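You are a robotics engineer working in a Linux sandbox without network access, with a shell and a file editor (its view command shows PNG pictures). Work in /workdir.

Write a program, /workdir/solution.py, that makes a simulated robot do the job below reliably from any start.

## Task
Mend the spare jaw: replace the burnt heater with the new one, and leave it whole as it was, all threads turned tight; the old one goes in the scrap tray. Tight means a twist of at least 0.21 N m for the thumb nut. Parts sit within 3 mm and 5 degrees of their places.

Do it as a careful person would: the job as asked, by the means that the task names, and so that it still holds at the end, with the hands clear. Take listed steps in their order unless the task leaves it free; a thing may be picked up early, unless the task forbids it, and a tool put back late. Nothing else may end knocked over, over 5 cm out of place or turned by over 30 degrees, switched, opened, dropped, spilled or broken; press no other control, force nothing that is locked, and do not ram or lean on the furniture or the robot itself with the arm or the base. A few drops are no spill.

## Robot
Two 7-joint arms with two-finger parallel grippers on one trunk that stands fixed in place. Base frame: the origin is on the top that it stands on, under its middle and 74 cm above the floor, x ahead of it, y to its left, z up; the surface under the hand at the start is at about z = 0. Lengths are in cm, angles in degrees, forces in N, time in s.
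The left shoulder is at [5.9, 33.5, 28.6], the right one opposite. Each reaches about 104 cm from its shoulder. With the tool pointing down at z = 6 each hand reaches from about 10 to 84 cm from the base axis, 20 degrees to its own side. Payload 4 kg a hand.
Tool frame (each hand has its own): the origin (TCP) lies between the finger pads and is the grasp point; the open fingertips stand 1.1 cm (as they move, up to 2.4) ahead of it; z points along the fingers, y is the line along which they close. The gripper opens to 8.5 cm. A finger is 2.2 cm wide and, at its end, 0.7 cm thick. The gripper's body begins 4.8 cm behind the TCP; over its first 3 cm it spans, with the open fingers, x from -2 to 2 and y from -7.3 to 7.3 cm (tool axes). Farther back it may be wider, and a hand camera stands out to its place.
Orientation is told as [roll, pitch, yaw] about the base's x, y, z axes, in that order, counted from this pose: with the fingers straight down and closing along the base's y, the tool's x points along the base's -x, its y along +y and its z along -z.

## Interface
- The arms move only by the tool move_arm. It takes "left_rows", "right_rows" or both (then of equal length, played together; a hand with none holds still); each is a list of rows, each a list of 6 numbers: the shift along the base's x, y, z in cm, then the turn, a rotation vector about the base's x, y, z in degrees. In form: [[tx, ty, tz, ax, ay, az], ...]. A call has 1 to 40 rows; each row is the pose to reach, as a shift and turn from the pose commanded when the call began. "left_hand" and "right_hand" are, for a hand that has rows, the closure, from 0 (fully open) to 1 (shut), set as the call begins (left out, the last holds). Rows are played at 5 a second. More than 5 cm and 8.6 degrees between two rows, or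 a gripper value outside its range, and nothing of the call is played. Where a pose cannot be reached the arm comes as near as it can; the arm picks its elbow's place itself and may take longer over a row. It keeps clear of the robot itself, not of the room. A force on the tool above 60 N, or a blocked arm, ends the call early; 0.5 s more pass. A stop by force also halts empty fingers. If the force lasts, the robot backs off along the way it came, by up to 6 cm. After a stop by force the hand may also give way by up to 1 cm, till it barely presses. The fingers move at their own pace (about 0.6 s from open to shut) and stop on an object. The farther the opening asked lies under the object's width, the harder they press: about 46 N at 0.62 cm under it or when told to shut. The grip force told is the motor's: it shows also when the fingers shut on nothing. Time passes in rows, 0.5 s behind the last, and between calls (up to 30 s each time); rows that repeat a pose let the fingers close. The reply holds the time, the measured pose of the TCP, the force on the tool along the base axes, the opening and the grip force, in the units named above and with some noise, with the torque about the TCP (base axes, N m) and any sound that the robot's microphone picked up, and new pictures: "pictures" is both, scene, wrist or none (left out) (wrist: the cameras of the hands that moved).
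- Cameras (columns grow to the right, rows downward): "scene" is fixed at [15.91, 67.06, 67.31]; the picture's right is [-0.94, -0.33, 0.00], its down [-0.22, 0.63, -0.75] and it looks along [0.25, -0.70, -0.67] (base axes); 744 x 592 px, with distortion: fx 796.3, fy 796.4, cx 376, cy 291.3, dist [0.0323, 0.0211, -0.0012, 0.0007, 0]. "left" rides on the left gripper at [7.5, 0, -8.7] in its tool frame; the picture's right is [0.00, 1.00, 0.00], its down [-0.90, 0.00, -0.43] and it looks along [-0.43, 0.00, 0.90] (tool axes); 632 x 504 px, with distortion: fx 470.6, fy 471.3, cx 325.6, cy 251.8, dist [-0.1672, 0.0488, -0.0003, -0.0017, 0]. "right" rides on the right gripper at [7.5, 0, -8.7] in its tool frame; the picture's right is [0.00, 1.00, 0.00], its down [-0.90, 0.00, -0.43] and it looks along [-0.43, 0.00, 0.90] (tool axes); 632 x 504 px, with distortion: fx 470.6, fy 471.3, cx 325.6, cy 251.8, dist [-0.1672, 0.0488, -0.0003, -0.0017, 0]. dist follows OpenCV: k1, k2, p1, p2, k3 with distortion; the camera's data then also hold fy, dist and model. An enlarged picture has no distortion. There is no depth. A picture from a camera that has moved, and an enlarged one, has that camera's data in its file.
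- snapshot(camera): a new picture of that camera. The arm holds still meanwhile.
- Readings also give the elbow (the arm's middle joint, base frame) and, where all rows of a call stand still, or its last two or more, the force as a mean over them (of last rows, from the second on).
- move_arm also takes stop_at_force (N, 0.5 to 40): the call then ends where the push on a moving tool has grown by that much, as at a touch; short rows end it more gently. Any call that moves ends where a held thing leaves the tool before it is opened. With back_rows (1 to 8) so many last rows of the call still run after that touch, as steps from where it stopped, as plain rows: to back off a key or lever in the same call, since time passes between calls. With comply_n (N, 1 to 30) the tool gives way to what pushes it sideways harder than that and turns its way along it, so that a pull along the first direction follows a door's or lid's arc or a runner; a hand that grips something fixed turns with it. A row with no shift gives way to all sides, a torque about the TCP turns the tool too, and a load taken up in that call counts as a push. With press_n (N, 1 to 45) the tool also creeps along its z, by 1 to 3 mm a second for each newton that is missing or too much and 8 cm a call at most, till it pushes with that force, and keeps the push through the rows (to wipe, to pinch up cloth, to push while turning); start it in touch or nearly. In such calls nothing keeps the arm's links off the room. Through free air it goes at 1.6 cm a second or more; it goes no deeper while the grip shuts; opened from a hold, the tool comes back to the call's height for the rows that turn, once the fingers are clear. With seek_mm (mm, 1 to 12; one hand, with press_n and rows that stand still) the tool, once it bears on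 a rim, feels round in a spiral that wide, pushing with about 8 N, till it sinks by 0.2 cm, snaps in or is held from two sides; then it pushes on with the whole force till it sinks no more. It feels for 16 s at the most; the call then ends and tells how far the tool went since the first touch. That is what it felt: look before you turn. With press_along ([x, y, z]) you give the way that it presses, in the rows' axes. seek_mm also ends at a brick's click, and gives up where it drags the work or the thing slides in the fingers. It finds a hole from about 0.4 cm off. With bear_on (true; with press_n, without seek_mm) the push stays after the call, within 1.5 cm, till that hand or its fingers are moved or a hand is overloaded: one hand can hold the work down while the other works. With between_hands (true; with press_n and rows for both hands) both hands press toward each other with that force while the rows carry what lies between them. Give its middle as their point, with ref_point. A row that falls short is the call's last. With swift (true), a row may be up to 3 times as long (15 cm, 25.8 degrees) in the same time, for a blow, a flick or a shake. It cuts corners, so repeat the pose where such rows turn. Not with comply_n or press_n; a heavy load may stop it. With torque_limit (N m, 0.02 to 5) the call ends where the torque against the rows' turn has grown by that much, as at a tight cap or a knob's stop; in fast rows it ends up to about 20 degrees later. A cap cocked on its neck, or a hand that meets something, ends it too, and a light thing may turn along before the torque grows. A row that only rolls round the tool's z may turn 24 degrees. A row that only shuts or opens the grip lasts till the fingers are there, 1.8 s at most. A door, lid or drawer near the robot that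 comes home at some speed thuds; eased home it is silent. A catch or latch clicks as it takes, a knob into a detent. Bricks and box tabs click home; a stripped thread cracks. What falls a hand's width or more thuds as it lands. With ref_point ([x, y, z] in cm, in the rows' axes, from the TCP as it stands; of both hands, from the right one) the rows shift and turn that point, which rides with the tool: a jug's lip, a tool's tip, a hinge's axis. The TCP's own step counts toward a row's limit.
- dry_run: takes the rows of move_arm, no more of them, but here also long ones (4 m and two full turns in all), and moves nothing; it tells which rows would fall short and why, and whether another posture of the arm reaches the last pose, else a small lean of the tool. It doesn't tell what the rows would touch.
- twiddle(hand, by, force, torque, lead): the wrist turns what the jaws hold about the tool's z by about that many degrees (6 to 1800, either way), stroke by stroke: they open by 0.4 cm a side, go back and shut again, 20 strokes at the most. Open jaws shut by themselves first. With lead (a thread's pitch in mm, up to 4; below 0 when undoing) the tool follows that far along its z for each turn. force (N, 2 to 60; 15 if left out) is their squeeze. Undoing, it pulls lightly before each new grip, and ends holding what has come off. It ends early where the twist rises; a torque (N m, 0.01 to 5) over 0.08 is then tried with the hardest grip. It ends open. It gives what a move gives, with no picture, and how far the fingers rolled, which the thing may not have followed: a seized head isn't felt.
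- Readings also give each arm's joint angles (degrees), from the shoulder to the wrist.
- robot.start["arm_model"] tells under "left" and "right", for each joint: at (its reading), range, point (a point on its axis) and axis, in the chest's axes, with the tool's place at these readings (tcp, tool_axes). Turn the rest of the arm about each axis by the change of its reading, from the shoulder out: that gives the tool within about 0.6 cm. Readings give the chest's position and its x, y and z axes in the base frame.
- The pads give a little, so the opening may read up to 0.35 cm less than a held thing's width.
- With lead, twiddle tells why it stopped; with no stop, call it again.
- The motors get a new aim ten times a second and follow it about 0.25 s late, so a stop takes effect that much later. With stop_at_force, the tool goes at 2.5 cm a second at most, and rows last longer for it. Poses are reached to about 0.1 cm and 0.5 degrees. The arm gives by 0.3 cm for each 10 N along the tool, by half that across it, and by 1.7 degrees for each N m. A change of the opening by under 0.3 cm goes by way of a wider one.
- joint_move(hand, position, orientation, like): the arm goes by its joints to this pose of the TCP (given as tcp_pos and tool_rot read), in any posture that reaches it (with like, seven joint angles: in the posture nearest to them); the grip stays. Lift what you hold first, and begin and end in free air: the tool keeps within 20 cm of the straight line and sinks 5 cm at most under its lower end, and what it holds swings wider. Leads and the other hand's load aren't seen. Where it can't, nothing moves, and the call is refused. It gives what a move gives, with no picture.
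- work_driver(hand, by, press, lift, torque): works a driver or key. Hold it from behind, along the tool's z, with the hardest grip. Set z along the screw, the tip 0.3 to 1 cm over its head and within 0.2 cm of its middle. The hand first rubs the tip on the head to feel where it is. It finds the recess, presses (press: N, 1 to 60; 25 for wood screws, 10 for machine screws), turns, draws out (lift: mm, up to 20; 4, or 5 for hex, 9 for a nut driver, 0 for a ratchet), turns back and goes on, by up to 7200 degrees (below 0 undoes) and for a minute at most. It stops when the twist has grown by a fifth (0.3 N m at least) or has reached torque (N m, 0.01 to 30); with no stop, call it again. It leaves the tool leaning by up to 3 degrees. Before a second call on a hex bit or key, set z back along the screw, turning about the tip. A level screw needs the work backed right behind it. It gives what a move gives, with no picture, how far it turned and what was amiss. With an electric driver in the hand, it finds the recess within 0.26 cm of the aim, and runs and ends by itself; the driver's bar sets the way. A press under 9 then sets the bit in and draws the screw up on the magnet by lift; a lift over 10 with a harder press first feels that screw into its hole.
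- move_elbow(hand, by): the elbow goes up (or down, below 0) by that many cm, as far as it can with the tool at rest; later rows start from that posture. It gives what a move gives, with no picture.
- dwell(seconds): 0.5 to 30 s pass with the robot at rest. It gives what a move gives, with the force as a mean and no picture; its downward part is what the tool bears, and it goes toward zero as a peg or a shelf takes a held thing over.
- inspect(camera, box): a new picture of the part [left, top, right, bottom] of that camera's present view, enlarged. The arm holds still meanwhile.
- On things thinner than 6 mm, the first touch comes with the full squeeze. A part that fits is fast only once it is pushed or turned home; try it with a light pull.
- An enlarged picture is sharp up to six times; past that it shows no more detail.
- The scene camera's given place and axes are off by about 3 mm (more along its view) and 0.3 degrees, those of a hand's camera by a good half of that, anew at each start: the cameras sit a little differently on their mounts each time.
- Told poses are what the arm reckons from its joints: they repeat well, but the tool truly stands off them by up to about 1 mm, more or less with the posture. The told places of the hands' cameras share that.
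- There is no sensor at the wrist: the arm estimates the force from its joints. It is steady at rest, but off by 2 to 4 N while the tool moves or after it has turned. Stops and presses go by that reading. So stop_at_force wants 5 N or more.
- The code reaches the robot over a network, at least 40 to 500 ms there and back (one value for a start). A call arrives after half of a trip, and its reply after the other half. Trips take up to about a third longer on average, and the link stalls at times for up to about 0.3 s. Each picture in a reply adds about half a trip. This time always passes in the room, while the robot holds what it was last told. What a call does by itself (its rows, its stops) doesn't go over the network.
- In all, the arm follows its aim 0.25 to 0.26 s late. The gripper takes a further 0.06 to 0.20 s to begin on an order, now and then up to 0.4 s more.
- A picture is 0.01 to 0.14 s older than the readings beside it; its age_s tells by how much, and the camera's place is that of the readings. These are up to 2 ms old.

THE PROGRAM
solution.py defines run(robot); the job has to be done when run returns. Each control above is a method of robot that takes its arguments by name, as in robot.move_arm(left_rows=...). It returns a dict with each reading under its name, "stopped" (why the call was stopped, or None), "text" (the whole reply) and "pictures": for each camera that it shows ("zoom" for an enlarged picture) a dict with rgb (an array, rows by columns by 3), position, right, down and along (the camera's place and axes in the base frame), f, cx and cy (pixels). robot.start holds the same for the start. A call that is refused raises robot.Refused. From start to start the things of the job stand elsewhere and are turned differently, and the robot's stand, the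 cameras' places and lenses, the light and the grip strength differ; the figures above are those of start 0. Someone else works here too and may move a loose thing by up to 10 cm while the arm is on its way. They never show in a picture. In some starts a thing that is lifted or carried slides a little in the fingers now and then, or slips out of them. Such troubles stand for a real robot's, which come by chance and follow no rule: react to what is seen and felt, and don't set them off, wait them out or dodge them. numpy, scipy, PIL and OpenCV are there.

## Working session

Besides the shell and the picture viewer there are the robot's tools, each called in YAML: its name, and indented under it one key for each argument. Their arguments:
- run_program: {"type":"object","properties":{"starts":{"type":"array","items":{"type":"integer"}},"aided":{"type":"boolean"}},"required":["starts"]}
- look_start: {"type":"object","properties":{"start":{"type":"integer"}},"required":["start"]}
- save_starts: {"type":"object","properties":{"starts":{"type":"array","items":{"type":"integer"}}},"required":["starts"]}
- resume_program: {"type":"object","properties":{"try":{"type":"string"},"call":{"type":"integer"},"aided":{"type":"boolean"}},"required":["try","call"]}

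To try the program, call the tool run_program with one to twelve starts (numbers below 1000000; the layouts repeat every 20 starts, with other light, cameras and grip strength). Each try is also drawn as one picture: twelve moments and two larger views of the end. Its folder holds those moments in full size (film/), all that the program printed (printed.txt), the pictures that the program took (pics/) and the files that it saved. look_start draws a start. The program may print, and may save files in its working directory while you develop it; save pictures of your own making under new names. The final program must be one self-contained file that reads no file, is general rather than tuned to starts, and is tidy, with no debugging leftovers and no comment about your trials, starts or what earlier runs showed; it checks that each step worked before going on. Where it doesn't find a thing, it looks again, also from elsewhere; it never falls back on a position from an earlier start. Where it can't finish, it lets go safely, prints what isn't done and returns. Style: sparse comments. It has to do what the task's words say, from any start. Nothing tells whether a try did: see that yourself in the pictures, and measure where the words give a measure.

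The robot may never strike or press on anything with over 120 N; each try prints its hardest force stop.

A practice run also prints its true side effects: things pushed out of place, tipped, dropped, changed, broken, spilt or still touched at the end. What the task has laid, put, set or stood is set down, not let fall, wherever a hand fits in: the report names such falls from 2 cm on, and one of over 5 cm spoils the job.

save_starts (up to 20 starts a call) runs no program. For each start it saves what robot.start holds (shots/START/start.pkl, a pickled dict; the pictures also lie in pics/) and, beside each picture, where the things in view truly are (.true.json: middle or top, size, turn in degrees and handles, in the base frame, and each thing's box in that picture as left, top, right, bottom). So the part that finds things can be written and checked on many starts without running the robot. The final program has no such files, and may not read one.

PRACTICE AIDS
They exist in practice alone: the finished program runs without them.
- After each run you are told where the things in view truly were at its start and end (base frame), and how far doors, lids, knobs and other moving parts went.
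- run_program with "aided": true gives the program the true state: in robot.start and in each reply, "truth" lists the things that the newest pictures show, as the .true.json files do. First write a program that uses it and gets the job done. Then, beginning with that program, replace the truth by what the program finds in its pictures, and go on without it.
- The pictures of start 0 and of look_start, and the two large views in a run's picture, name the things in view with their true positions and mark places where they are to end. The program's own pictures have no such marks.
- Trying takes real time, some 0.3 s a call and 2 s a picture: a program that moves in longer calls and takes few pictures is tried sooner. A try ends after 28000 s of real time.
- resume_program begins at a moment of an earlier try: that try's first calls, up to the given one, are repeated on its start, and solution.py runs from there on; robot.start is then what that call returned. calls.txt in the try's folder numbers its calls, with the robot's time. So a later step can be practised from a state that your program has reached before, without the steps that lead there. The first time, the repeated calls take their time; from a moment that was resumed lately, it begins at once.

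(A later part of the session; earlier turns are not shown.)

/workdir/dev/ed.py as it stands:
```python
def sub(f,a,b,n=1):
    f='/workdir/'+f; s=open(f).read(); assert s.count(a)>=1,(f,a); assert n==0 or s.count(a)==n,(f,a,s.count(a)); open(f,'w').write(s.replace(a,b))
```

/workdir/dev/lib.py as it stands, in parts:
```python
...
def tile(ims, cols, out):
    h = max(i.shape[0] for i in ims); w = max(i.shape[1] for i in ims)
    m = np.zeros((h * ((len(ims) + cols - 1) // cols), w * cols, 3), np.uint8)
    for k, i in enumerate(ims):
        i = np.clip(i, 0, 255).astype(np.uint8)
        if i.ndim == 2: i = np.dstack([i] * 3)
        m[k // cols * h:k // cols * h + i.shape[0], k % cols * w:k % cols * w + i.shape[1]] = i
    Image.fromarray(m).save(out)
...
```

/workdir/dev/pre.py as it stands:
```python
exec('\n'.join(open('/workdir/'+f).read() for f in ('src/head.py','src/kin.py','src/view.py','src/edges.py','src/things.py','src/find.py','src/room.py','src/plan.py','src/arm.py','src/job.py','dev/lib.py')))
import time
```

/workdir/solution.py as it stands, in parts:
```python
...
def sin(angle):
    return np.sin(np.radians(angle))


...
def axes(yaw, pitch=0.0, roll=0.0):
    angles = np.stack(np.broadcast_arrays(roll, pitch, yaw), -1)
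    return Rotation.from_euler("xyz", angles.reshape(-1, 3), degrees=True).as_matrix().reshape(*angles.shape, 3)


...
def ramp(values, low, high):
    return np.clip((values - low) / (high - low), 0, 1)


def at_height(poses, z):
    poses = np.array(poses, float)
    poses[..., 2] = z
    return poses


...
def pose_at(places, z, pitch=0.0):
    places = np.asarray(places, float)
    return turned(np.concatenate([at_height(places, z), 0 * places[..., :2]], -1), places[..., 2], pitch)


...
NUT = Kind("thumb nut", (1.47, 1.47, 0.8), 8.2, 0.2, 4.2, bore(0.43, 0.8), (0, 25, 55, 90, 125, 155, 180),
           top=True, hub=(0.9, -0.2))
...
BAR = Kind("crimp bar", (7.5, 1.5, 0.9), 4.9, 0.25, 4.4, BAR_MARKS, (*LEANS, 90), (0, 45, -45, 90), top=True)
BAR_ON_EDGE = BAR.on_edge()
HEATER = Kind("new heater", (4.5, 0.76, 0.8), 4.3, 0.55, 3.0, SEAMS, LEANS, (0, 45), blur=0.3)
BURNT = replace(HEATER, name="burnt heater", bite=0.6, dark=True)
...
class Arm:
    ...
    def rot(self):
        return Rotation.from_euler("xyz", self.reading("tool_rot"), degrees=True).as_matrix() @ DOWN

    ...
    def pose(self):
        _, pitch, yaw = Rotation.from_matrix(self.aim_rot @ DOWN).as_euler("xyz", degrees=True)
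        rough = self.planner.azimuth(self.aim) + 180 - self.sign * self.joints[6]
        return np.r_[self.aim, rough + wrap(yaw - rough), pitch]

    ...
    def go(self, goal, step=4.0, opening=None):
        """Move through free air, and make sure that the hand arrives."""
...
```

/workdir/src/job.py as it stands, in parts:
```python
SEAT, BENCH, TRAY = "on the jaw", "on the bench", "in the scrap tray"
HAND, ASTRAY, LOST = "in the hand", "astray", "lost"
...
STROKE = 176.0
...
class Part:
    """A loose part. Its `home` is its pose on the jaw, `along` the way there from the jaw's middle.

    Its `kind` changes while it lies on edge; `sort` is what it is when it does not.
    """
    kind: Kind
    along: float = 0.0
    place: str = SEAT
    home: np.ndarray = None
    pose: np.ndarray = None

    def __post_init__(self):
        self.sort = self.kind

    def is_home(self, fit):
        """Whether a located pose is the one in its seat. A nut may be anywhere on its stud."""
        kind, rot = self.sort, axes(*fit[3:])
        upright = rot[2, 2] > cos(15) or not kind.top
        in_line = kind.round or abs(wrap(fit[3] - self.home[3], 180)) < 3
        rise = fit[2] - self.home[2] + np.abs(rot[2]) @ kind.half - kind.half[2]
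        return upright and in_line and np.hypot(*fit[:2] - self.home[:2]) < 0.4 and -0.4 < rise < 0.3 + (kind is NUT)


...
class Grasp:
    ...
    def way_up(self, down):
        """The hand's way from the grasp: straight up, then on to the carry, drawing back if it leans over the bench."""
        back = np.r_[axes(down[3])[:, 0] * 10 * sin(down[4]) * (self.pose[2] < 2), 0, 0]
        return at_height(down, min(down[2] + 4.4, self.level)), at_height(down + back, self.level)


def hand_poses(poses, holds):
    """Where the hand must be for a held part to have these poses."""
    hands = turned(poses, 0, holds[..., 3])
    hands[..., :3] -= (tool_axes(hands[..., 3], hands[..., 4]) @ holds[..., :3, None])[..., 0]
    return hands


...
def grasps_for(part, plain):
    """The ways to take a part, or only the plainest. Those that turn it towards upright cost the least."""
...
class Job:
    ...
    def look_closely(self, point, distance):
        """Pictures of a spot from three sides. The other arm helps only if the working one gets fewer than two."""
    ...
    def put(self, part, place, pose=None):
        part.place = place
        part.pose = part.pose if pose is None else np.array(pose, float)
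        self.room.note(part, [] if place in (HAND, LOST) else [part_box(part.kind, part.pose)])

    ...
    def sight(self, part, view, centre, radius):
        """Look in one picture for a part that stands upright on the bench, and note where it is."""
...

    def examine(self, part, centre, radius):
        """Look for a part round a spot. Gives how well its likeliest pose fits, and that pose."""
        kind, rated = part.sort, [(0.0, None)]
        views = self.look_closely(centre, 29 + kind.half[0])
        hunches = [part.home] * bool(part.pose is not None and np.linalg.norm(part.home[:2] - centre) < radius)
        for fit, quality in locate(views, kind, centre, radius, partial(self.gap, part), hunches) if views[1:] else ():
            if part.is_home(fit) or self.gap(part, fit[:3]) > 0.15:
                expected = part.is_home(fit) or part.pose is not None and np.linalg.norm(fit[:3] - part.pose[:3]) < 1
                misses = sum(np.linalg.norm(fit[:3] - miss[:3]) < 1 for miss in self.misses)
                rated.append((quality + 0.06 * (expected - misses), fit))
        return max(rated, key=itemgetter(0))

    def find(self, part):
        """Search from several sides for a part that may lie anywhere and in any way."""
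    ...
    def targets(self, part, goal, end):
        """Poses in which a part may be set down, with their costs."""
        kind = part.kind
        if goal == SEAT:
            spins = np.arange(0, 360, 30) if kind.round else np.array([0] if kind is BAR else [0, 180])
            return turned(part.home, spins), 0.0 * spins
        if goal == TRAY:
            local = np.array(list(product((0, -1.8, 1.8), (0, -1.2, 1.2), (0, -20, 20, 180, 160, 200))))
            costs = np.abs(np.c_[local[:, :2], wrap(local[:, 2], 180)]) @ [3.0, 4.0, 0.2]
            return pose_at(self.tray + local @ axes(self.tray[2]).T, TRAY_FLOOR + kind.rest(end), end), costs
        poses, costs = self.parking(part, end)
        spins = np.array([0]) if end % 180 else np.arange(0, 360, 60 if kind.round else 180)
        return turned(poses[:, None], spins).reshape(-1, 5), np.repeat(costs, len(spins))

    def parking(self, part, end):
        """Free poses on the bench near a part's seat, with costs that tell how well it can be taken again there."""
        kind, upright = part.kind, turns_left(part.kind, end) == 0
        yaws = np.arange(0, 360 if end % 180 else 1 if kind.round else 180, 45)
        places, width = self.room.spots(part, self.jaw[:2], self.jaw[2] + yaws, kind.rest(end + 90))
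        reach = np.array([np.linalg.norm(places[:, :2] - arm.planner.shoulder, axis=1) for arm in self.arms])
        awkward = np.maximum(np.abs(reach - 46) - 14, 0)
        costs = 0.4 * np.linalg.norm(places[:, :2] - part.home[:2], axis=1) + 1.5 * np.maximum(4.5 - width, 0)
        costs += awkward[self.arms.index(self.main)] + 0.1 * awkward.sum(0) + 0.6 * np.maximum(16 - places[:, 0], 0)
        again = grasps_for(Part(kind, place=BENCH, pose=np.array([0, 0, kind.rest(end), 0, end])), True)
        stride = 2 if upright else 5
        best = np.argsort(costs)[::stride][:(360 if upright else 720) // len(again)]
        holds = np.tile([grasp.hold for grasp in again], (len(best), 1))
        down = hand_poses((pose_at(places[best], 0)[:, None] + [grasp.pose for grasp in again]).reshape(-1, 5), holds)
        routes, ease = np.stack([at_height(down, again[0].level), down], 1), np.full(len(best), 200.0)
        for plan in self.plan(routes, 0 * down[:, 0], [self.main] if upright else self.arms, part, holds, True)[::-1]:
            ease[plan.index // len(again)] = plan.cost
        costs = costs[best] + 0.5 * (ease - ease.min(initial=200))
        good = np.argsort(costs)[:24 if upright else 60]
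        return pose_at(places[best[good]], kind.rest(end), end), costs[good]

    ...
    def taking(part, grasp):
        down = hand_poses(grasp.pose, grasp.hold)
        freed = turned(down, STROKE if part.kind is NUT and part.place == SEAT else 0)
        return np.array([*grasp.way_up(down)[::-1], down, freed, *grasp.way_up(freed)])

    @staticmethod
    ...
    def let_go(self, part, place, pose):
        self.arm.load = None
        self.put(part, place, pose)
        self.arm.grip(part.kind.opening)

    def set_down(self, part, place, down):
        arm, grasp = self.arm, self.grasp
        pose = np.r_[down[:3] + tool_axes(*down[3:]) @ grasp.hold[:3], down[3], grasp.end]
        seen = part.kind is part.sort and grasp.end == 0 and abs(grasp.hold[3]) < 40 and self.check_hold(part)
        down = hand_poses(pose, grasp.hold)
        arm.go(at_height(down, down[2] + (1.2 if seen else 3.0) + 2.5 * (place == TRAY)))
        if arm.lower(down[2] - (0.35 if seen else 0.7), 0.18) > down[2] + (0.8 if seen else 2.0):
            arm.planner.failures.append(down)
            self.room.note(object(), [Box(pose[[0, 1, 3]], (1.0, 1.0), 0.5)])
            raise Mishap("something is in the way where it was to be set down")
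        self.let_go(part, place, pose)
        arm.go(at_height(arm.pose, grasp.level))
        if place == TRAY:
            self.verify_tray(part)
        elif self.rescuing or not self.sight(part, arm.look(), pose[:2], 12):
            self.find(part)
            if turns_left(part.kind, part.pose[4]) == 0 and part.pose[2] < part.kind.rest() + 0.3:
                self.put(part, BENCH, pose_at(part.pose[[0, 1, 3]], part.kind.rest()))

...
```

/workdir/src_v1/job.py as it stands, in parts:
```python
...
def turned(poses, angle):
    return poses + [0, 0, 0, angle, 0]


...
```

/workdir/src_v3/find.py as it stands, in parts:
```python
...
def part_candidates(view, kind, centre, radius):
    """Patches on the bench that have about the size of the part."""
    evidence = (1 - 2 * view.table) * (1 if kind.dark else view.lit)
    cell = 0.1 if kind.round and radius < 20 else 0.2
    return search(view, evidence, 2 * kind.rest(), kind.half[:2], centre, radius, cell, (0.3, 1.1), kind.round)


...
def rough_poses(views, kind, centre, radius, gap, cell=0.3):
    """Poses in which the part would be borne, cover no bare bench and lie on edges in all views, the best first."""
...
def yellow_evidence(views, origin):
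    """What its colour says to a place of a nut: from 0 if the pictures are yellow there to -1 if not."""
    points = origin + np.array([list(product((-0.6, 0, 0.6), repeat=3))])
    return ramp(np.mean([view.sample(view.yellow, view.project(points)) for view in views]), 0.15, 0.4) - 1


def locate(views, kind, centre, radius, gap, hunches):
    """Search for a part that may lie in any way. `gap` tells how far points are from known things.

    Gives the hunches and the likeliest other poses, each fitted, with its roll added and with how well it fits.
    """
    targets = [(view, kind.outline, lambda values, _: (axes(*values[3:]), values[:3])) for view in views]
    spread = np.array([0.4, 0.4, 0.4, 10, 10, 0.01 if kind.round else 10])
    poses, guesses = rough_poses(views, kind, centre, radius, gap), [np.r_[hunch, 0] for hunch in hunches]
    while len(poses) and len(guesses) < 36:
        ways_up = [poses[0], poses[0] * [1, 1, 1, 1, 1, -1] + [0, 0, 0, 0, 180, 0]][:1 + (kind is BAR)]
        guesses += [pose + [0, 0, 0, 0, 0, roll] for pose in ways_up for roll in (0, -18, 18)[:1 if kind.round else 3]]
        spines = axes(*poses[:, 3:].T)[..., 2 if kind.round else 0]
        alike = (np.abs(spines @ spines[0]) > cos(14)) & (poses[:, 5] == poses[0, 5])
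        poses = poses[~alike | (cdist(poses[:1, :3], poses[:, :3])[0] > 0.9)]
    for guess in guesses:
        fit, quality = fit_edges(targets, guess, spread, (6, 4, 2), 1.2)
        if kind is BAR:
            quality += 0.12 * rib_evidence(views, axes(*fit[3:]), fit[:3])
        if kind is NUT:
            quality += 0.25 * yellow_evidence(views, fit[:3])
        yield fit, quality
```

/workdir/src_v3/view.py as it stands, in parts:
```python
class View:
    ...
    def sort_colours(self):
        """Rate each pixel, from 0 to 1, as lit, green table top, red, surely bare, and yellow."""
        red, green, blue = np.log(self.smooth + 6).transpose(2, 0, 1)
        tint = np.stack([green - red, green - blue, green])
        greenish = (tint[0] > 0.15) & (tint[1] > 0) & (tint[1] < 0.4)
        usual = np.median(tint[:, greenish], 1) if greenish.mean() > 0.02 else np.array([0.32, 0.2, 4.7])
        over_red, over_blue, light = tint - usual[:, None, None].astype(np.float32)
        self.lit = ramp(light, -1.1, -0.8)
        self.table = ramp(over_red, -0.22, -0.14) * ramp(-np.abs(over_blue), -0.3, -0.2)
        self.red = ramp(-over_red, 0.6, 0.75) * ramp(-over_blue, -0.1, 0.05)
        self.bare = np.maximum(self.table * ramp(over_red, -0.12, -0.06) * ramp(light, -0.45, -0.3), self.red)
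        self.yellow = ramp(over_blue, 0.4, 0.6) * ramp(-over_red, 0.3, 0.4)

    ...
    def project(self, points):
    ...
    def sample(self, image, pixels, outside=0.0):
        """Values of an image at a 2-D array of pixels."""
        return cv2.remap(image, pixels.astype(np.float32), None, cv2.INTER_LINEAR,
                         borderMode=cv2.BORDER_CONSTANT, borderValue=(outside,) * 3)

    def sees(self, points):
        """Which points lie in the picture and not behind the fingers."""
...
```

```bash
cd /workdir && ls runs | tail -25; grep -n -E "DROP|RESULT|>> (bring|set_down|find)|Stopped|: (no|it|the)" runs/027_start725/log.txt | cut -c1-200 | head -120
```

```text
025_start811
025_start813
025_start816
025_start819
026_start803
026_start804
026_start805
026_start807
026_start811
026_start819
026_start906
026_start909
026_start910
026_start914
026_start915
026_start918
027_start714
027_start721
027_start722
027_start725
027_start727
027_start730
027_start732
027_start737
027_start738
81:>> bring thumb nut<on the jaw [21.44, 6.18, 8.2, 270.02, 0.0]> on the bench
126:DROP thumb nut from [23.17, 5.77, 12.39, 174.02, -0.02]
132:>> find thumb nut<lost [24.06, 5.59, 0.8, 158.2, 0.0]>
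165:>> set_down thumb nut<in the hand [31.24, 6.33, 0.8, 24.57, 0.0]> on the bench [31.0, 4.0, 2.55, 30.02, 0.0]
169:#98 t249 mo l 9 {'_force': 7} [30.98, 3.98, 2.6] [-0.1, -0.3, 30.0] F [0.9, 0.3, 0.9] Mz -0.04 w 2.83 j [42, 38, -10, 118, 16, 25, 86] !! stopped in row 9 (left hand): the force on the tool change
170:#99 t250 mo l 3 {'_force': 7} [30.98, 3.98, 2.6] [-0.1, -0.3, 30.0] F [-0.1, 0.3, 0.5] Mz -0.04 w 2.83 j [42, 38, -10, 118, 16, 25, 86] !! stopped in row 3 (left hand): the force on the tool chang
173:>> find thumb nut<on the bench [31.0, 4.0, 0.8, 30.02, 0.0]>
189:RESULT ok thumb nut on the bench 194 True
190:>> bring thumb nut<on the jaw [21.44, -6.22, 8.2, 270.02, 0.0]> on the bench
236:>> set_down thumb nut<in the hand [21.44, -6.22, 8.2, 30.02, 0.0]> on the bench [31.0, -16.0, 2.55, 150.02, 0.0]
239:DROP thumb nut from [30.99, -16.0, 12.41, 150.1, 0.0]
246:>> find thumb nut<lost [30.99, -16.0, 0.8, 149.9, 0.0]>
279:>> set_down thumb nut<in the hand [40.14, -21.92, 0.8, 53.06, 0.0]> on the bench [33.0, -20.22, 2.73, 90.02, -12.0]
283:#174 t459 mo l 9 {'_force': 7} [33.0, -20.27, 2.74] [-0.2, -11.9, 90.2] F [-0.8, 0.6, 1.7] Mz 0.19 w 2.83 j [61, 64, -12, 54, 16, 74, 16] !! stopped in row 9 (left hand): the force on the tool cha
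287:>> find thumb nut<on the bench [33.0, -20.0, 0.8, 90.02, 0.0]>
304:RESULT ok thumb nut on the bench 213 True
305:>> bring spacer sleeve<on the jaw [21.44, 6.18, 6.6, 270.02, 0.0]> on the bench
322:DROP spacer sleeve from [23.34, 3.35, 12.39, 29.97, -0.04]
328:>> find spacer sleeve<lost [27.2, -2.34, 0.8, 30.0, 0.0]>
361:>> set_down spacer sleeve<in the hand [29.33, 6.04, 1.05, 143.24, -90.0]> on the bench [11.0, -12.0, 2.8, 135.02, 0.0]
363:#221 t548 mo l 21 {'_force': 7} [11.01, -12.07, 2.75] [-0.1, -0.1, 135.2] F [-0.6, -1.4, 1.2] Mz 0.08 w 2.12 j [77, 42, -9, 104, 11, 34, -49] !! stopped in row 21 (left hand): the force on the too
364:#222 t549 mo l 4 {'_force': 7} [11.02, -12.07, 2.75] [-0.1, -0.1, 135.2] F [0.1, 0.0, 0.6] Mz -0.08 w 2.12 j [77, 42, -9, 104, 11, 34, -49] !! stopped in row 4 (left hand): the force on the tool c
367:>> find spacer sleeve<on the bench [11.0, -12.0, 1.05, 135.02, -90.0]>
401:>> set_down spacer sleeve<in the hand [10.9, -12.42, 1.16, 135.77, 90.0]> on the bench [11.0, -14.0, 2.8, 135.02, 0.0]
403:#245 t593 mo l 21 {'_force': 7} [11.0, -14.0, 2.85] [0.1, 0.1, 134.7] F [-1.6, -1.2, 0.2] Mz 0.08 w 2.2 j [78, 44, -9, 101, 10, 36, -47] !! stopped in row 20 (left hand): the force on the tool cha
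404:#246 t594 mo l 5 {'_force': 7} [11.0, -14.0, 2.85] [0.1, 0.0, 134.8] F [0.1, 0.5, 0.4] Mz -0.04 w 2.2 j [78, 44, -9, 101, 10, 36, -47] !! stopped in row 4 (left hand): the force on the tool change
407:>> find spacer sleeve<on the bench [11.0, -14.0, 1.05, 135.02, 90.0]>
442:>> set_down spacer sleeve<in the hand [10.84, -14.21, 1.18, 133.93, -90.0]> on the bench [11.0, -14.0, 2.8, 135.02, 0.0]
444:#270 t643 mo l 21 {'_force': 7} [10.97, -14.0, 3.01] [0.0, 0.0, 134.9] F [-1.6, -1.2, 1.8] Mz 0.29 w 2.12 j [79, 43, -7, 101, 8, 36, -46] !! stopped in row 18 (left hand): the force on the tool ch
445:#271 t644 mo l 6 {'_force': 7} [10.97, -14.01, 3.01] [0.0, 0.0, 134.9] F [0.0, 0.2, 0.6] Mz -0.08 w 2.12 j [79, 43, -7, 101, 8, 36, -46] !! stopped in row 4 (left hand): the force on the tool chan
448:>> find spacer sleeve<on the bench [11.0, -14.0, 1.05, 135.02, -90.0]>
483:>> set_down spacer sleeve<in the hand [10.93, -14.05, 1.1, 135.36, -90.0]> on the bench [11.0, -14.0, 2.8, 135.02, 0.0]
485:#295 t690 mo l 21 {'_force': 7} [11.06, -14.01, 2.84] [0.2, 0.1, 135.2] F [0.3, -1.0, -0.9] Mz -0.12 w 2.12 j [80, 44, -6, 101, 6, 36, -44] !! stopped in row 20 (left hand): the force on the tool 
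486:#296 t692 mo l 5 {'_force': 7} [11.06, -14.03, 2.84] [0.2, 0.1, 135.2] F [-0.1, 0.6, 0.2] Mz -0.06 w 2.12 j [80, 44, -6, 101, 6, 36, -44] !! stopped in row 4 (left hand): the force on the tool cha
489:>> find spacer sleeve<on the bench [11.0, -14.0, 1.05, 135.02, -90.0]>
524:>> set_down spacer sleeve<in the hand [11.04, -13.99, 1.06, 134.91, -90.0]> on the bench [11.0, -14.0, 2.8, 135.02, 0.0]
526:#320 t739 mo l 21 {'_force': 7} [11.0, -14.03, 2.8] [-0.1, 0.1, 134.9] F [0.0, -1.3, 1.7] Mz 0.01 w 2.12 j [81, 44, -4, 101, 5, 36, -43] !! stopped in row 20 (left hand): the force on the tool cha
527:#321 t740 mo l 4 {'_force': 7} [11.0, -14.05, 2.8] [-0.1, 0.1, 134.9] F [0.1, 0.1, 0.0] Mz 0.06 w 2.12 j [81, 44, -4, 101, 5, 36, -43] !! stopped in row 4 (left hand): the force on the tool change
530:>> find spacer sleeve<on the bench [11.0, -14.0, 1.05, 135.02, -90.0]>
565:>> set_down spacer sleeve<in the hand [11.02, -14.09, 1.09, 133.94, -90.0]> on the bench [11.0, -14.0, 2.8, 135.02, 0.0]
567:#345 t787 mo l 21 {'_force': 7} [10.93, -14.03, 2.88] [-0.1, 0.0, 134.9] F [-0.3, -0.8, 0.3] Mz 0.01 w 2.12 j [82, 43, -3, 101, 4, 36, -42] !! stopped in row 18 (left hand): the force on the tool 
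568:#346 t789 mo l 5 {'_force': 7} [10.93, -14.02, 2.88] [-0.1, 0.0, 134.9] F [0.2, 0.6, 0.0] Mz 0.05 w 2.12 j [82, 43, -3, 101, 4, 36, -42] !! stopped in row 4 (left hand): the force on the tool chan
571:>> find spacer sleeve<on the bench [11.0, -14.0, 1.05, 135.02, -90.0]>
606:>> set_down spacer sleeve<in the hand [10.93, -14.01, 1.07, 134.83, -90.0]> on the bench [11.0, -14.0, 2.8, 135.02, 0.0]
608:#370 t837 mo l 21 {'_force': 7} [10.99, -14.05, 2.8] [0.1, 0.1, 135.0] F [0.0, 0.6, 1.5] Mz -0.02 w 2.12 j [82, 43, -3, 101, 3, 36, -42] !! stopped in row 20 (left hand): the force on the tool cha
609:#371 t838 mo l 4 {'_force': 7} [10.99, -14.04, 2.8] [0.1, 0.1, 135.0] F [0.4, 0.4, 0.9] Mz 0.13 w 2.12 j [82, 43, -3, 101, 3, 36, -42] !! stopped in row 4 (left hand): the force on the tool change
612:>> find spacer sleeve<on the bench [11.0, -14.0, 1.05, 135.02, -90.0]>
647:>> set_down spacer sleeve<in the hand [10.96, -14.05, 1.07, 134.31, 90.0]> on the bench [11.0, -14.0, 2.8, 135.02, 0.0]
649:#395 t893 mo l 21 {'_force': 7} [11.03, -14.01, 2.74] [-0.1, 0.0, 135.1] F [-0.6, 0.0, 1.3] Mz -0.05 w 2.12 j [83, 43, -1, 101, 1, 36, -40] !! stopped in row 20 (left hand): the force on the tool 
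650:#396 t894 mo l 4 {'_force': 7} [11.03, -14.02, 2.74] [-0.1, 0.0, 135.1] F [0.0, -0.1, -0.1] Mz 0.02 w 2.12 j [83, 43, -1, 101, 1, 36, -40] !! stopped in row 4 (left hand): the force on the tool ch
653:>> find spacer sleeve<on the bench [11.0, -14.0, 1.05, 135.02, 90.0]>
688:>> set_down spacer sleeve<in the hand [10.97, -14.03, 1.07, 134.56, -90.0]> on the bench [11.0, -14.0, 2.8, 135.02, 0.0]
690:#420 t951 mo l 21 {'_force': 7} [10.96, -14.04, 2.77] [-0.1, 0.1, 134.8] F [-0.1, -0.4, 0.0] Mz -0.22 w 2.12 j [84, 43, 0, 101, 0, 36, -39] !! stopped in row 21 (left hand): the force on the tool 
691:#421 t952 mo l 4 {'_force': 7} [10.96, -14.05, 2.77] [-0.1, 0.1, 134.8] F [-0.1, 0.3, 0.1] Mz 0.11 w 2.12 j [84, 43, 0, 101, 0, 36, -39] !! stopped in row 4 (left hand): the force on the tool chan
694:>> find spacer sleeve<on the bench [11.0, -14.0, 1.05, 135.02, -90.0]>
711:RESULT FAILED spacer sleeve on the bench the spacer sleeve could not be put on the bench
712:>> bring spacer sleeve<on the jaw [21.44, -6.22, 6.6, 270.02, 0.0]> on the bench
728:>> set_down spacer sleeve<in the hand [21.44, -6.22, 6.6, 30.02, 0.0]> on the bench [31.0, -10.0, 2.8, 30.02, 0.0]
732:DROP spacer sleeve from [31.01, -10.0, 9.6, 30.04, -0.0]
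739:>> find spacer sleeve<lost [31.13, -10.25, 0.8, 30.2, 0.0]>
773:>> set_down spacer sleeve<in the hand [31.52, -11.0, 1.05, 113.61, -90.0]> on the bench [3.0, -14.0, 2.8, 180.02, 0.0]
775:#469 t1044 mo l 21 {'_force': 7} [3.02, -14.05, 2.79] [0.0, 0.0, 179.8] F [-0.2, -0.1, 1.0] Mz -0.11 w 2.12 j [99, 43, 8, 101, -9, 36, -85] !! stopped in row 21 (left hand): the force on the tool 
776:#470 t1045 mo l 4 {'_force': 7} [3.02, -14.04, 2.79] [0.0, 0.0, 179.8] F [0.2, 0.2, -0.1] Mz 0.08 w 2.12 j [99, 43, 8, 101, -9, 36, -85] !! stopped in row 4 (left hand): the force on the tool chan
779:>> find spacer sleeve<on the bench [3.0, -14.0, 1.05, 180.02, -90.0]>
815:>> set_down spacer sleeve<in the hand [3.0, -14.02, 1.08, 0.21, 90.0]> on the bench [31.0, 8.46, 2.58, 90.02, -42.0]
817:#494 t1098 mo l 21 {'_force': 7} [30.97, 8.49, 2.51] [0.1, -42.1, 89.9] F [-1.6, -2.0, 1.5] Mz -0.21 w 2.12 j [58, 56, -4, 92, 23, 73, 13] !! stopped in row 20 (left hand): the force on the tool c
818:#495 t1099 mo l 4 {'_force': 7} [30.96, 8.46, 2.51] [0.1, -42.1, 89.9] F [0.0, -1.0, 0.4] Mz 0.07 w 2.12 j [58, 56, -4, 91, 23, 73, 13] !! stopped in row 4 (left hand): the force on the tool chang
821:>> find spacer sleeve<on the bench [31.0, 10.0, 0.8, 90.02, 0.0]>
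838:RESULT ok spacer sleeve on the bench 148 True
839:>> bring crimp bar<on the jaw [21.44, -0.02, 4.9, 270.02, 0.0]> on the bench
854:DROP crimp bar from [21.44, -0.0, 12.42, 90.04, 0.03]
860:>> find crimp bar<lost [15.35, -4.66, 0.9, 75.0, 0.0]>
896:>> set_down crimp bar<in the hand [10.25, -0.28, 1.1, 245.31, 180.0]> on the bench [21.93, 18.0, 2.79, 360.02, -24.0]
898:#543 t1208 mo r 21 {'_force': 7} [21.89, 18.0, 2.98] [0.0, -24.0, -0.1] F [0.6, 0.1, -2.4] Mz 0.0 w 3.0 j [76, 51, -18, 92, 52, 50, 54] !! stopped in row 19 (right hand): the force on the tool cha
899:#544 t1209 mo r 5 {'_force': 7} [21.88, 17.98, 2.98] [0.0, -24.0, -0.1] F [0.3, -0.4, -2.7] Mz 0.03 w 3.0 j [75, 51, -18, 92, 52, 50, 54] !! stopped in row 4 (right hand): the force on the tool ch
902:>> find crimp bar<on the bench [25.0, 18.0, 0.9, 360.02, 180.0]>
945:>> set_down crimp bar<in the hand [24.95, 18.0, 1.1, 359.93, -180.0]> on the bench [29.74, 22.74, 5.83, 225.02, 48.0]
947:#575 t1300 mo r 21 {'_force': 7} [29.74, 22.78, 5.85] [0.1, 48.0, -134.9] F [-0.2, 0.6, -3.5] Mz 0.04 w 3.0 j [100, 52, 31, 116, -19, -22, -23] !! stopped in row 21 (right hand): the force on the 
948:#576 t1302 mo r 5 {'_force': 7} [29.73, 22.75, 5.85] [0.1, 47.9, -134.9] F [-0.8, -1.0, -2.4] Mz -0.02 w 3.0 j [100, 52, 31, 116, -19, -22, -23] !! stopped in row 4 (right hand): the force on the 
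951:>> find crimp bar<on the bench [31.0, 24.0, 7.5, 225.02, -90.0]>
995:>> set_down crimp bar<in the hand [30.97, 24.05, 7.51, 225.19, -90.0]> on the bench [0.48, -16.0, 2.49, 0.02, 48.0]
997:#608 t1391 mo l 21 {'_force': 7} [0.51, -15.97, 2.44] [0.2, 48.2, 0.2] F [0.8, 1.0, -0.4] Mz 0.11 w 3.0 j [42, 74, -52, 89, 6, 47, 104] !! stopped in row 21 (left hand): the force on the tool chan
998:#609 t1392 mo l 4 {'_force': 7} [0.46, -16.0, 2.4] [0.2, 48.2, 0.2] F [0.6, 0.2, -3.0] Mz 0.11 w 3.0 j [42, 74, -52, 89, 6, 47, 104] !! stopped in row 4 (left hand): the force on the tool changed 
1001:>> find crimp bar<on the bench [-1.0, -16.0, 0.9, 0.02, 0.0]>
1017:RESULT ok crimp bar on the bench 291 True
1018:>> bring burnt heater<on the jaw [21.44, -0.02, 4.3, 270.02, 0.0]> in the scrap tray
1030:DROP burnt heater from [21.44, -0.03, 10.86, 90.01, 0.1]
1036:>> find burnt heater<lost [21.37, -0.03, 0.8, 90.0, 0.0]>
1067:>> set_down burnt heater<in the hand [27.71, -4.99, 2.64, 140.8, -22.82]> in the scrap tray [21.4, -24.48, 3.19, 90.0, 22.82]
1080:RESULT ok burnt heater in the scrap tray 102 True
1081:>> bring new heater<on the bench [3.63, 9.76, 0.8, 138.87, 0.0]> on the jaw
1111:DROP new heater from [1.78, 11.5, 10.7, 318.8, -0.03]
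1117:>> find new heater<lost [1.82, 11.53, 0.8, 318.8, 0.0]>
1160:>> set_down new heater<in the hand [3.32, 9.86, 0.8, 319.3, 0.0]> on the bench [28.4, 16.0, 2.9, 360.02, 0.0]
1164:#709 t1612 mo r 9 {'_force': 7} [28.25, 16.03, 2.86] [0.0, -0.1, -0.2] F [-0.9, 0.0, 0.1] Mz 0.04 w 1.6 j [56, 51, -17, 86, 18, 46, 100] !! stopped in row 9 (right hand): the force on the tool ch
1167:>> find new heater<on the bench [31.0, 16.0, 0.8, 360.02, 0.0]>
1216:#740 t1673 mo l 10 {'_force': 7} [21.51, -0.03, 6.43] [0.0, -0.1, 90.2] F [-0.6, 1.1, 0.8] Mz 0.03 w 1.6 j [68, 30, 4, 121, -4, 29, 29] !! stopped in row 10 (left hand): the force on the tool cha
1223:RESULT ok new heater on the jaw 170 True
1224:>> bring crimp bar<on the bench [-1.18, -15.96, 0.9, -0.11, 0.0]> on the jaw
1254:DROP crimp bar from [-0.43, -15.65, 12.4, 7.38, -0.04]
1260:>> find crimp bar<lost [0.94, -14.97, 0.9, 22.7, 0.0]>
1294:>> set_down crimp bar<in the hand [-0.41, -15.72, 0.92, 8.46, 0.0]> on the bench [3.0, -14.0, 2.6, 45.02, 0.0]
1298:#782 t1759 mo l 9 {'_force': 7} [2.96, -14.02, 2.71] [0.1, 0.1, 45.0] F [-0.1, 0.2, -4.1] Mz 0.13 w 3.0 j [86, 44, -11, 101, 12, 36, 31] !! stopped in row 9 (left hand): the force on the tool cha
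1299:#783 t1760 mo l 3 {'_force': 7} [2.95, -14.03, 2.71] [0.0, 0.1, 45.0] F [-0.1, 0.1, -2.1] Mz -0.08 w 3.0 j [86, 44, -11, 101, 12, 36, 31] !! stopped in row 3 (left hand): the force on the tool ch
1302:>> find crimp bar<on the bench [3.0, -14.0, 0.9, 45.02, 0.0]>
1348:>> set_down crimp bar<in the hand [2.98, -14.0, 0.9, 45.09, 0.0]> on the bench [3.0, -14.0, 2.6, 45.02, 0.0]
1352:#809 t1819 mo l 9 {'_force': 7} [2.9, -14.12, 2.56] [0.2, 0.1, 45.1] F [0.2, -0.8, -2.7] Mz 0.21 w 3.0 j [89, 44, -7, 101, 7, 36, 35] !! stopped in row 9 (left hand): the force on the tool change
1391:>> set_down crimp bar<in the hand [2.92, -14.1, 0.9, 45.04, 0.0]> on the bench [3.0, -14.0, 2.6, 45.02, 0.0]
1395:#829 t1842 mo l 9 {'_force': 7} [3.0, -13.98, 2.63] [0.1, -0.1, 44.7] F [0.9, 1.2, -1.4] Mz -0.07 w 3.0 j [89, 44, -6, 101, 7, 36, 35] !! stopped in row 9 (left hand): the force on the tool chang
1396:#830 t1843 mo l 3 {'_force': 7} [2.98, -13.98, 2.62] [0.1, 0.1, 44.7] F [-0.1, 0.6, -1.7] Mz 0.04 w 3.0 j [89, 44, -6, 101, 7, 36, 35] !! stopped in row 3 (left hand): the force on the tool chang
1435:>> set_down crimp bar<in the hand [3.0, -14.03, 0.9, 44.71, 0.0]> on the bench [3.0, -14.0, 2.6, 45.02, 0.0]
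1439:#850 t1866 mo l 9 {'_force': 7} [2.97, -14.08, 2.6] [0.0, -0.1, 45.2] F [1.3, 1.8, -3.4] Mz -0.18 w 3.0 j [90, 44, -6, 101, 7, 36, 35] !! stopped in row 9 (left hand): the force on the tool chang
1440:#851 t1867 mo l 2 {'_force': 7} [2.96, -14.1, 2.6] [0.0, 0.0, 45.2] F [0.3, -0.2, -2.2] Mz -0.09 w 3.0 j [89, 44, -6, 101, 8, 36, 35] !! stopped in row 2 (left hand): the force on the tool change
1477:>> set_down crimp bar<in the hand [2.97, -14.06, 0.9, 45.16, 0.0]> on the bench [3.0, -14.0, 2.6, 45.02, 0.0]
1481:#869 t1888 mo l 9 {'_force': 7} [2.93, -14.06, 2.55] [0.0, 0.1, 44.7] F [-0.8, 1.4, -3.0] Mz -0.07 w 3.0 j [89, 44, -7, 101, 8, 36, 35] !! stopped in row 9 (left hand): the force on the tool chan
1521:    try: self.bring(part, goal); print('RESULT ok', part.kind.name, goal, '%.0f' % (self.arm.reply['time'] - t), _plan['at'] is None)
```

```bash
cd /workdir && sed -n 1224,1250p runs/027_start725/log.txt | cut -c1-230; echo ...; sed -n 1316,1347p runs/027_start725/log.txt | cut -c1-230
```

```text
>> bring crimp bar<on the bench [-1.18, -15.96, 0.9, -0.11, 0.0]> on the jaw
>> pick crimp bar<on the bench [-1.18, -15.96, 0.9, -0.11, 0.0]> on the jaw
  = plan [0.0, 0.0] (.) crimp bar<on the bench [-1.18, -15.96, 0.9, -0.11, 0.0]> True -> 5 
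  = plan [0.0, 0.0] (.) crimp bar<on the bench [-1.18, -15.96, 0.9, -0.11, 0.0]> -> () 
  = approach () 4.40 -> None 
  = plan (. .) crimp bar<on the bench [-1.18, -15.96, 0.9, -0.11, 0.0]> True -> 212 
  = plan (.) crimp bar<on the bench [-1.18, -15.96, 0.9, -0.11, 0.0]> True -> 258 (0.8s)
  = plan (. .) crimp bar<on the bench [-1.18, -15.96, 0.9, -0.11, 0.0]> -> 11 (0.9s)
#746 t1682 mo l 12 {'t_hand': 0.49} [-1.24, -15.94, 12.28] [0.4, 0.0, -0.1] F [-1.3, -1.2, -0.8] Mz 0.02 w 4.39 j [86, 38, -20, 91, 15, 54, 69] 
  = approach 11 4.40 -> Plan(left 25.6 None [-1.2, -16.0, 7.0, -0.1, 0.0]) 
#747 snap left 
  = part_candidates crimp bar [-1.18, -15.96] 12.00 -> ((0.97 -1.18 -15.96 0.00) (0.59 4.02 -15.76 5.00)) 
  = fit_part crimp bar [-1.18, -15.96, 0.0] 0.90 -> ([-1.12, -15.98, -0.11] 1.00) 
  = sight crimp bar<on the bench [-1.12, -15.98, 0.9, -0.11, 0.0]> [-1.18, -15.96] 12.00 -> True 
#748 t1683 mo l 2  [-1.13, -16.03, 6.93] [0.3, 0.1, 0.1] F [-2.1, 1.0, -2.5] Mz -0.06 w 4.39 j [86, 43, -19, 94, 18, 46, 67] 
#749 snap left 
  = part_candidates crimp bar [-1.12, -15.98] 12.00 -> ((0.97 -0.92 -15.98 0.00)) 
  = fit_part crimp bar [-0.92, -15.98, 0.0] 0.90 -> ([-1.11, -15.99, -0.1] 1.00) 
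  = sight crimp bar<on the bench [-1.11, -15.99, 0.9, -0.1, 0.0]> [-1.12, -15.98] 12.00 -> True 
#750 t1685 mo l 1  [-1.12, -15.96, 7.01] [0.0, -0.1, -0.2] F [-2.4, 1.0, -2.3] Mz 0.19 w 4.39 j [86, 43, -19, 94, 18, 46, 67] 
>> close_on crimp bar<on the bench [-1.11, -15.99, 0.9, -0.1, 0.0]> [-1.11, -15.99, 2.6, -0.1, 0.0]
#751 t1688 mo l 12 {'_force': 9} [-1.06, -16.01, 2.56] [0.1, -0.1, -0.2] F [1.8, -1.6, 0.9] Mz -0.1 w 4.39 j [88, 47, -16, 96, 19, 40, 66] 
#752 t1689 mo l 1 {'t_hand': 1.0} [-1.06, -16.0, 2.6] [0.1, -0.1, -0.2] F [2.1, -1.9, 0.9] Mz -0.15 w 3.0 j [88, 47, -16, 96, 19, 40, 66] 
#753 t1690 mo l 3  [-1.06, -16.02, 7.05] [0.1, -0.1, -0.1] F [1.8, -0.5, -4.4] Mz -0.13 w 3.0 j [87, 43, -18, 94, 17, 46, 68] 
#754 t1691 mo l 3  [-1.1, -15.96, 12.39] [0.1, -0.1, -0.2] F [0.3, -1.5, -4.1] Mz -0.19 w 3.0 j [85, 38, -21, 91, 16, 54, 69] 
  = plan [0.0] (.) crimp bar<in the hand [-1.11, -15.99, 0.9, -0.1, 0.0]> -> () 
  = approach () -> None 
...
  = locate 3 crimp bar [3.0, -14.0] 14.00 () -> (([2.96, -14.02, 0.88, 45.07, 0.25, -1.48] 1.07) ([2.97, -14.03, 0.97, 45.04, 0.48, -3.89] 0.97) ([2.97, -14.03, 1.0, 45.08, 0.08, -4.17] 0.95) ([2.96, -14.01, 0.92, 45.08, 180.33, 1
  = examine crimp bar<lost [3.0, -14.0, 0.9, 45.02, 0.0]> [3.0, -14.0] 14.00 -> (1.13 [2.96, -14.02, 0.88, 45.07, 0.25, -1.48]) (23.5s)
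  = settle crimp bar [2.96, -14.02, 0.88, 45.07, 0.25, -1.48] -> (crimp bar [2.96, -14.02, 0.9, 45.07, 0.0]) 
>> pick crimp bar<on the bench [2.96, -14.02, 0.9, 45.07, 0.0]> on the jaw
  = plan [0.0, 0.0] (.) crimp bar<on the bench [2.96, -14.02, 0.9, 45.07, 0.0]> True -> 7 
  = plan [0.0, 0.0] (.) crimp bar<on the bench [2.96, -14.02, 0.9, 45.07, 0.0]> -> () 
  = approach () 4.40 -> None 
  = plan (. .) crimp bar<on the bench [2.96, -14.02, 0.9, 45.07, 0.0]> True -> 210 
  = plan (.) crimp bar<on the bench [2.96, -14.02, 0.9, 45.07, 0.0]> True -> 267 (1.0s)
  = plan (. .) crimp bar<on the bench [2.96, -14.02, 0.9, 45.07, 0.0]> -> 31 (0.6s)
#797 t1804 mo l 12 {'t_hand': 0.49} [2.98, -14.03, 12.32] [-0.1, 0.1, 45.3] F [1.2, 0.3, 1.4] Mz -0.17 w 4.39 j [88, 34, -8, 97, 6, 50, 36] 
  = approach 31 4.40 -> Plan(left 23.1 None [3.0, -14.0, 7.0, 45.1, 0.0]) 
#798 snap left 
  = part_candidates crimp bar [2.96, -14.02] 12.00 -> ((0.95 2.96 -14.02 45.00) (0.39 2.16 -6.42 145.00) (0.35 -2.04 -3.22 140.00)) 
  = fit_part crimp bar [2.96, -14.02, 45.0] 0.90 -> ([2.96, -14.04, 45.06] 1.00) 
  = sight crimp bar<on the bench [2.96, -14.04, 0.9, 45.06, 0.0]> [2.96, -14.02] 12.00 -> True 
#799 t1806 mo l 2  [2.99, -14.01, 7.02] [-0.1, 0.1, 45.1] F [0.3, -0.2, 0.6] Mz -0.15 w 4.39 j [89, 39, -7, 100, 6, 42, 36] 
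#800 snap left 
  = part_candidates crimp bar [2.96, -14.04] 12.00 -> ((0.96 2.96 -14.04 45.00)) 
  = fit_part crimp bar [2.96, -14.04, 45.0] 0.90 -> ([2.98, -14.0, 45.09] 1.00) 
  = sight crimp bar<on the bench [2.98, -14.0, 0.9, 45.09, 0.0]> [2.96, -14.04] 12.00 -> True 
>> close_on crimp bar<on the bench [2.98, -14.0, 0.9, 45.09, 0.0]> [2.98, -14.0, 2.6, 45.09, 0.0]
#801 t1809 mo l 12 {'_force': 9} [2.97, -14.09, 2.57] [-0.1, 0.1, 45.1] F [1.2, 0.9, -0.1] Mz 0.07 w 4.39 j [90, 44, -6, 101, 7, 35, 35] 
#802 t1810 mo l 1 {'t_hand': 1.0} [2.97, -14.07, 2.55] [0.0, 0.1, 45.2] F [0.6, 0.7, 0.1] Mz -0.01 w 3.0 j [90, 44, -6, 101, 7, 36, 35] 
#803 t1812 mo l 3  [3.0, -14.07, 6.97] [-0.1, 0.1, 45.2] F [-1.1, 0.5, -5.6] Mz 0.14 w 3.0 j [89, 39, -7, 100, 7, 42, 35] 
#804 t1813 mo l 3  [2.95, -13.97, 12.43] [-0.1, 0.1, 45.1] F [1.1, 0.2, -5.0] Mz -0.04 w 3.0 j [89, 34, -7, 97, 5, 50, 37] 
  = plan [0.0] (.) crimp bar<in the hand [2.98, -14.0, 0.9, 45.09, 0.0]> -> () 
  = approach () -> None 
  = plan (.) crimp bar<in the hand [2.98, -14.0, 0.9, 45.09, 0.0]> True -> 259 (0.8s)
  = plan (.) crimp bar<in the hand [2.98, -14.0, 0.9, 45.09, 0.0]> -> 28 
#806 t1815 mo l 1  [2.94, -13.99, 12.39] [-0.1, 0.1, 45.1] F [1.2, 0.1, -4.9] Mz -0.04 w 3.0 j [89, 34, -7, 97, 5, 50, 37] 
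  = approach 28 -> Plan(left 20.9 None [3.0, -14.0, 2.6, 45.0, 0.0]) 
```

```bash
cd /workdir && cp -r src src_v3b && cp solution.py fallback_v3b.py && cat > /tmp/e1.py <<'EOF'
exec(open('/workdir/dev/ed.py').read())

# shade of a heater
sub('src/view.py', '''        over_red, over_blue, light = tint - usual[:, None, None].astype(np.float32)
        self.lit = ramp(light, -1.1, -0.8)
''', '''        over_red, over_blue, self.light = tint - usual[:, None, None].astype(np.float32)
''')
sub('src/view.py', '''ramp(over_red, -0.12, -0.06) * ramp(light, -0.45, -0.3), self.red)''', '''ramp(over_red, -0.12, -0.06) * ramp(self.light, -0.45, -0.3), self.red)''')
sub('src/view.py', '''"""Rate each pixel, from 0 to 1, as lit, green table top, red, surely bare, and yellow."""''',
 '''"""Tell how light each pixel is, and rate it from 0 to 1 as green table top, red, surely bare, and yellow."""''')
sub('src/find.py', '''(1 if kind.dark else view.lit)''', '''(1 if kind.dark else ramp(view.light, -1.1, -0.8))''')
sub('src/find.py', '''def locate(views''', '''def shade_evidence(views, kind, rot, origin):
    """What its shade says to a pose of a heater: from 1 if it is that of this heater to -1 if that of the other."""
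    points = origin + np.linspace(-3, 3, 13)[None, :, None] * rot[:, 0]
    shades = [view.sample(view.light, view.project(points)).mean() for view in views if view.sees(points).all()]
    return (2 * ramp(max(shades), -0.4, 0.2) - 1) * (-1 if kind.dark else 1) if shades else 0.0


def locate(views''')
sub('src/find.py', '''            quality += 0.25 * yellow_evidence(views, fit[:3])
''', '''            quality += 0.25 * yellow_evidence(views, fit[:3])
        if kind in (HEATER, BURNT):
            quality += 0.14 * shade_evidence(views, kind, axes(*fit[3:]), fit[:3]) - 0.1
''')
sub('src/find.py', '''    Gives the hunches and the likeliest other poses, each fitted, with its roll added and with how well it fits.
''', '''    Poses have a roll added here. Gives the hunches and the likeliest others, each fitted and with how well it fits.
''')
sub('src/find.py', '''rough_poses(views, kind, centre, radius, gap), [np.r_[hunch, 0] for hunch in hunches]''', '''rough_poses(views, kind, centre, radius, gap), list(hunches)''')

# hunches, and parked parts that were knocked away
sub('src/job.py', '''    def is_home(self, fit):''', '''    def hunches(self, centre, radius):
        """Poses near a spot in which it has been, each with a roll: the one in its seat, and its last."""
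        rolls = (90, -90) if self.kind is BAR_ON_EDGE else (0,)
        poses = [np.r_[self.home, 0], *(np.r_[self.pose, roll] for roll in rolls)] if self.pose is not None else []
        return [pose for pose in poses if np.linalg.norm(pose[:2] - centre) < radius]

    def is_home(self, fit):''')
sub('src/job.py', '''    def examine(self, part, centre, radius):
        """Look for a part round a spot. Gives how well its likeliest pose fits, and that pose."""
        kind, rated = part.sort, [(0.0, None)]
        views = self.look_closely(centre, 29 + kind.half[0])
        hunches = [part.home] * bool(part.pose is not None and np.linalg.norm(part.home[:2] - centre) < radius)
        for fit, quality in locate(views, kind, centre, radius, partial(self.gap, part), hunches) if views[1:] else ():
''', '''    def review(self, views):
        """Make sure that the parked parts in these pictures have not been knocked away."""
        for part in (part for part in self.parts if part.place == BENCH):
            showing = [view for view in views if view.sees(part.pose[:3])]
            if len(showing) > 1 and not any(self.sight(part, view, part.pose[:2], 4) for view in showing):
                self.put(part, LOST)

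    def examine(self, part, centre, radius):
        """Look for a part round a spot. Gives how well its likeliest pose fits, and that pose."""
        kind, rated = part.sort, [(0.0, None)]
        views = self.look_closely(centre, 29 + kind.half[0])
        self.review(views)
        fits = locate(views, kind, centre, radius, partial(self.gap, part), part.hunches(centre, radius))
        for fit, quality in fits if len(views) > 1 else ():
''')

# parking
sub('src/job.py', '''        back = np.r_[axes(down[3])[:, 0] * 10 * sin(down[4]) * (self.pose[2] < 2), 0, 0]
        return at_height(down, min(down[2] + 4.4, self.level)), at_height(down + back, self.level)
''', '''        drawn = at_height(down, self.level)
        drawn[..., :3] += axes(down[..., 3])[..., 0] * 10 * sin(down[..., 4:]) * (self.pose[2] < 2)
        return at_height(down, np.minimum(down[..., 2] + 4.4, self.level)), drawn
''')
sub('src/job.py', '''        self.sort = self.kind
''', '''        self.sort, self.stops = self.kind, []
''')
sub('src/job.py', '''    Its `kind` changes while it lies on edge; `sort` is what it is when it does not.
''', '''    Its `kind` changes while it lies on edge; `sort` is what it is when it does not. `stops` are the spots
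    where it has been set down.
''')
sub('src/job.py', '''        again = grasps_for(Part(kind, place=BENCH''', '''        costs += 25 * sum(np.linalg.norm(places[:, :2] - stop, axis=1) < 7 for stop in part.stops)
        again = grasps_for(Part(kind, place=BENCH''')
sub('src/job.py', '''        holds = np.tile([grasp.hold for grasp in again], (len(best), 1))
        down = hand_poses((pose_at(places[best], 0)[:, None] + [grasp.pose for grasp in again]).reshape(-1, 5), holds)
        routes, ease = np.stack([at_height(down, again[0].level), down], 1), np.full(len(best), 200.0)
        for plan in self.plan(routes, 0 * down[:, 0], [self.main] if upright else self.arms, part, holds, True)[::-1]:
            ease[plan.index // len(again)] = plan.cost
''', '''        routes = np.vstack([grasp.way_down(pose_at(places[best], 0) + grasp.pose) for grasp in again])
        holds, ease = np.repeat([grasp.hold for grasp in again], len(best), 0), np.full(len(best), 200.0)
        for plan in self.plan(routes, 0 * holds[:, 0], [self.main] if upright else self.arms, part, holds, True)[::-1]:
            ease[plan.index % len(best)] = plan.cost
''')
sub('src/job.py', '''

def hand_poses(poses, holds):''', '''
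    def way_down(self, poses):
        """The hand's way from the carry to the grasp, for the part in these poses."""
        down = hand_poses(poses, self.hold)
        return np.stack([*self.way_up(down)[::-1], down], -2)


def hand_poses(poses, holds):''')
sub('src/job.py', '''        down = hand_poses(grasp.pose, grasp.hold)
        freed = turned(down, STROKE if part.kind is NUT and part.place == SEAT else 0)
        return np.array([*grasp.way_up(down)[::-1], down, freed, *grasp.way_up(freed)])
''', '''        way = grasp.way_down(grasp.pose)
        freed = turned(way[-1], STROKE if part.kind is NUT and part.place == SEAT else 0)
        return np.array([*way, freed, *grasp.way_up(freed)])
''')
sub('src/job.py', '''            spins = np.arange(0, 360, 30) if kind.round else np.array([0] if kind is BAR else [0, 180])
            return turned(part.home, spins), 0.0 * spins
''', '''            as_it_was = kind is BAR and len(part.stops) < 3
            spins = np.arange(0, 360, 30 if kind.round else 360 if as_it_was else 180)
            return turned(part.home, spins), spins / 6 * (kind is BAR)
''')
sub('src/job.py', '''        self.let_go(part, place, pose)
        arm.go(at_height(arm.pose, grasp.level))
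''', '''        self.let_go(part, place, pose)
        part.stops.append(pose[:2])
        arm.go(at_height(arm.pose, grasp.level))
''')
EOF
python /tmp/e1.py && grep -n "\.lit" src/*.py dev/trace.py dev/drops.py dev/fake.py; export OMP_NUM_THREADS=1; time python dev/fake.py 5 & python dev/fake.py 5:2,1,14,-10.5,1.05,225,90,0 5:4,1,14,-18.4,0.9,135,0,0; wait
```

```text
5 The jaw is mended. | CPU 35 | []
    sim 816 cpu 34 swings 10 picks 13 fall 0.0 UP costs l3 l23 l14 l14 l10 l16 l11 l9 l9 l16 l14 l2 l1 l2 r42 r18 l26 l4 l3 l2 l7 l4 l5 l2 l13 l9 l10 l8
5:2,1,14,-10.5,1.05,225,90,0 The jaw is mended. | CPU 57 | ['spacer sleeve: it left the fingers']
    sim 908 cpu 56 swings 10 picks 15 fall 0.0 UP costs l3 l23 l14 l14 l10 l16 l1 l6 l6 l6 l2 l2 l3 l5 l86 l12 l1 l2 l10 l39 l16 l1 l2 l7 l8 l6 l10 l9 l2 l1 l1 r35 r11 l18 l2 l3 l2 l4 l3 l2
5:4,1,14,-18.4,0.9,135,0,0 The jaw is mended. | CPU 98 | ['crimp bar: it left the fingers']
    sim 852 cpu 41 swings 10 picks 14 fall 0.0 UP costs l3 l23 l14 l14 l10 l16 l11 l9 l9 l16 l2 l3 l4 l16 l15 l2 l3 l4 l4 l2 l3 r42 r18 l26 l4 l3 l2 l7 l4 l5 l2 l13 l9 l10 l8
real	0m35.929s
user	0m34.204s
sys	0m0.855s
```

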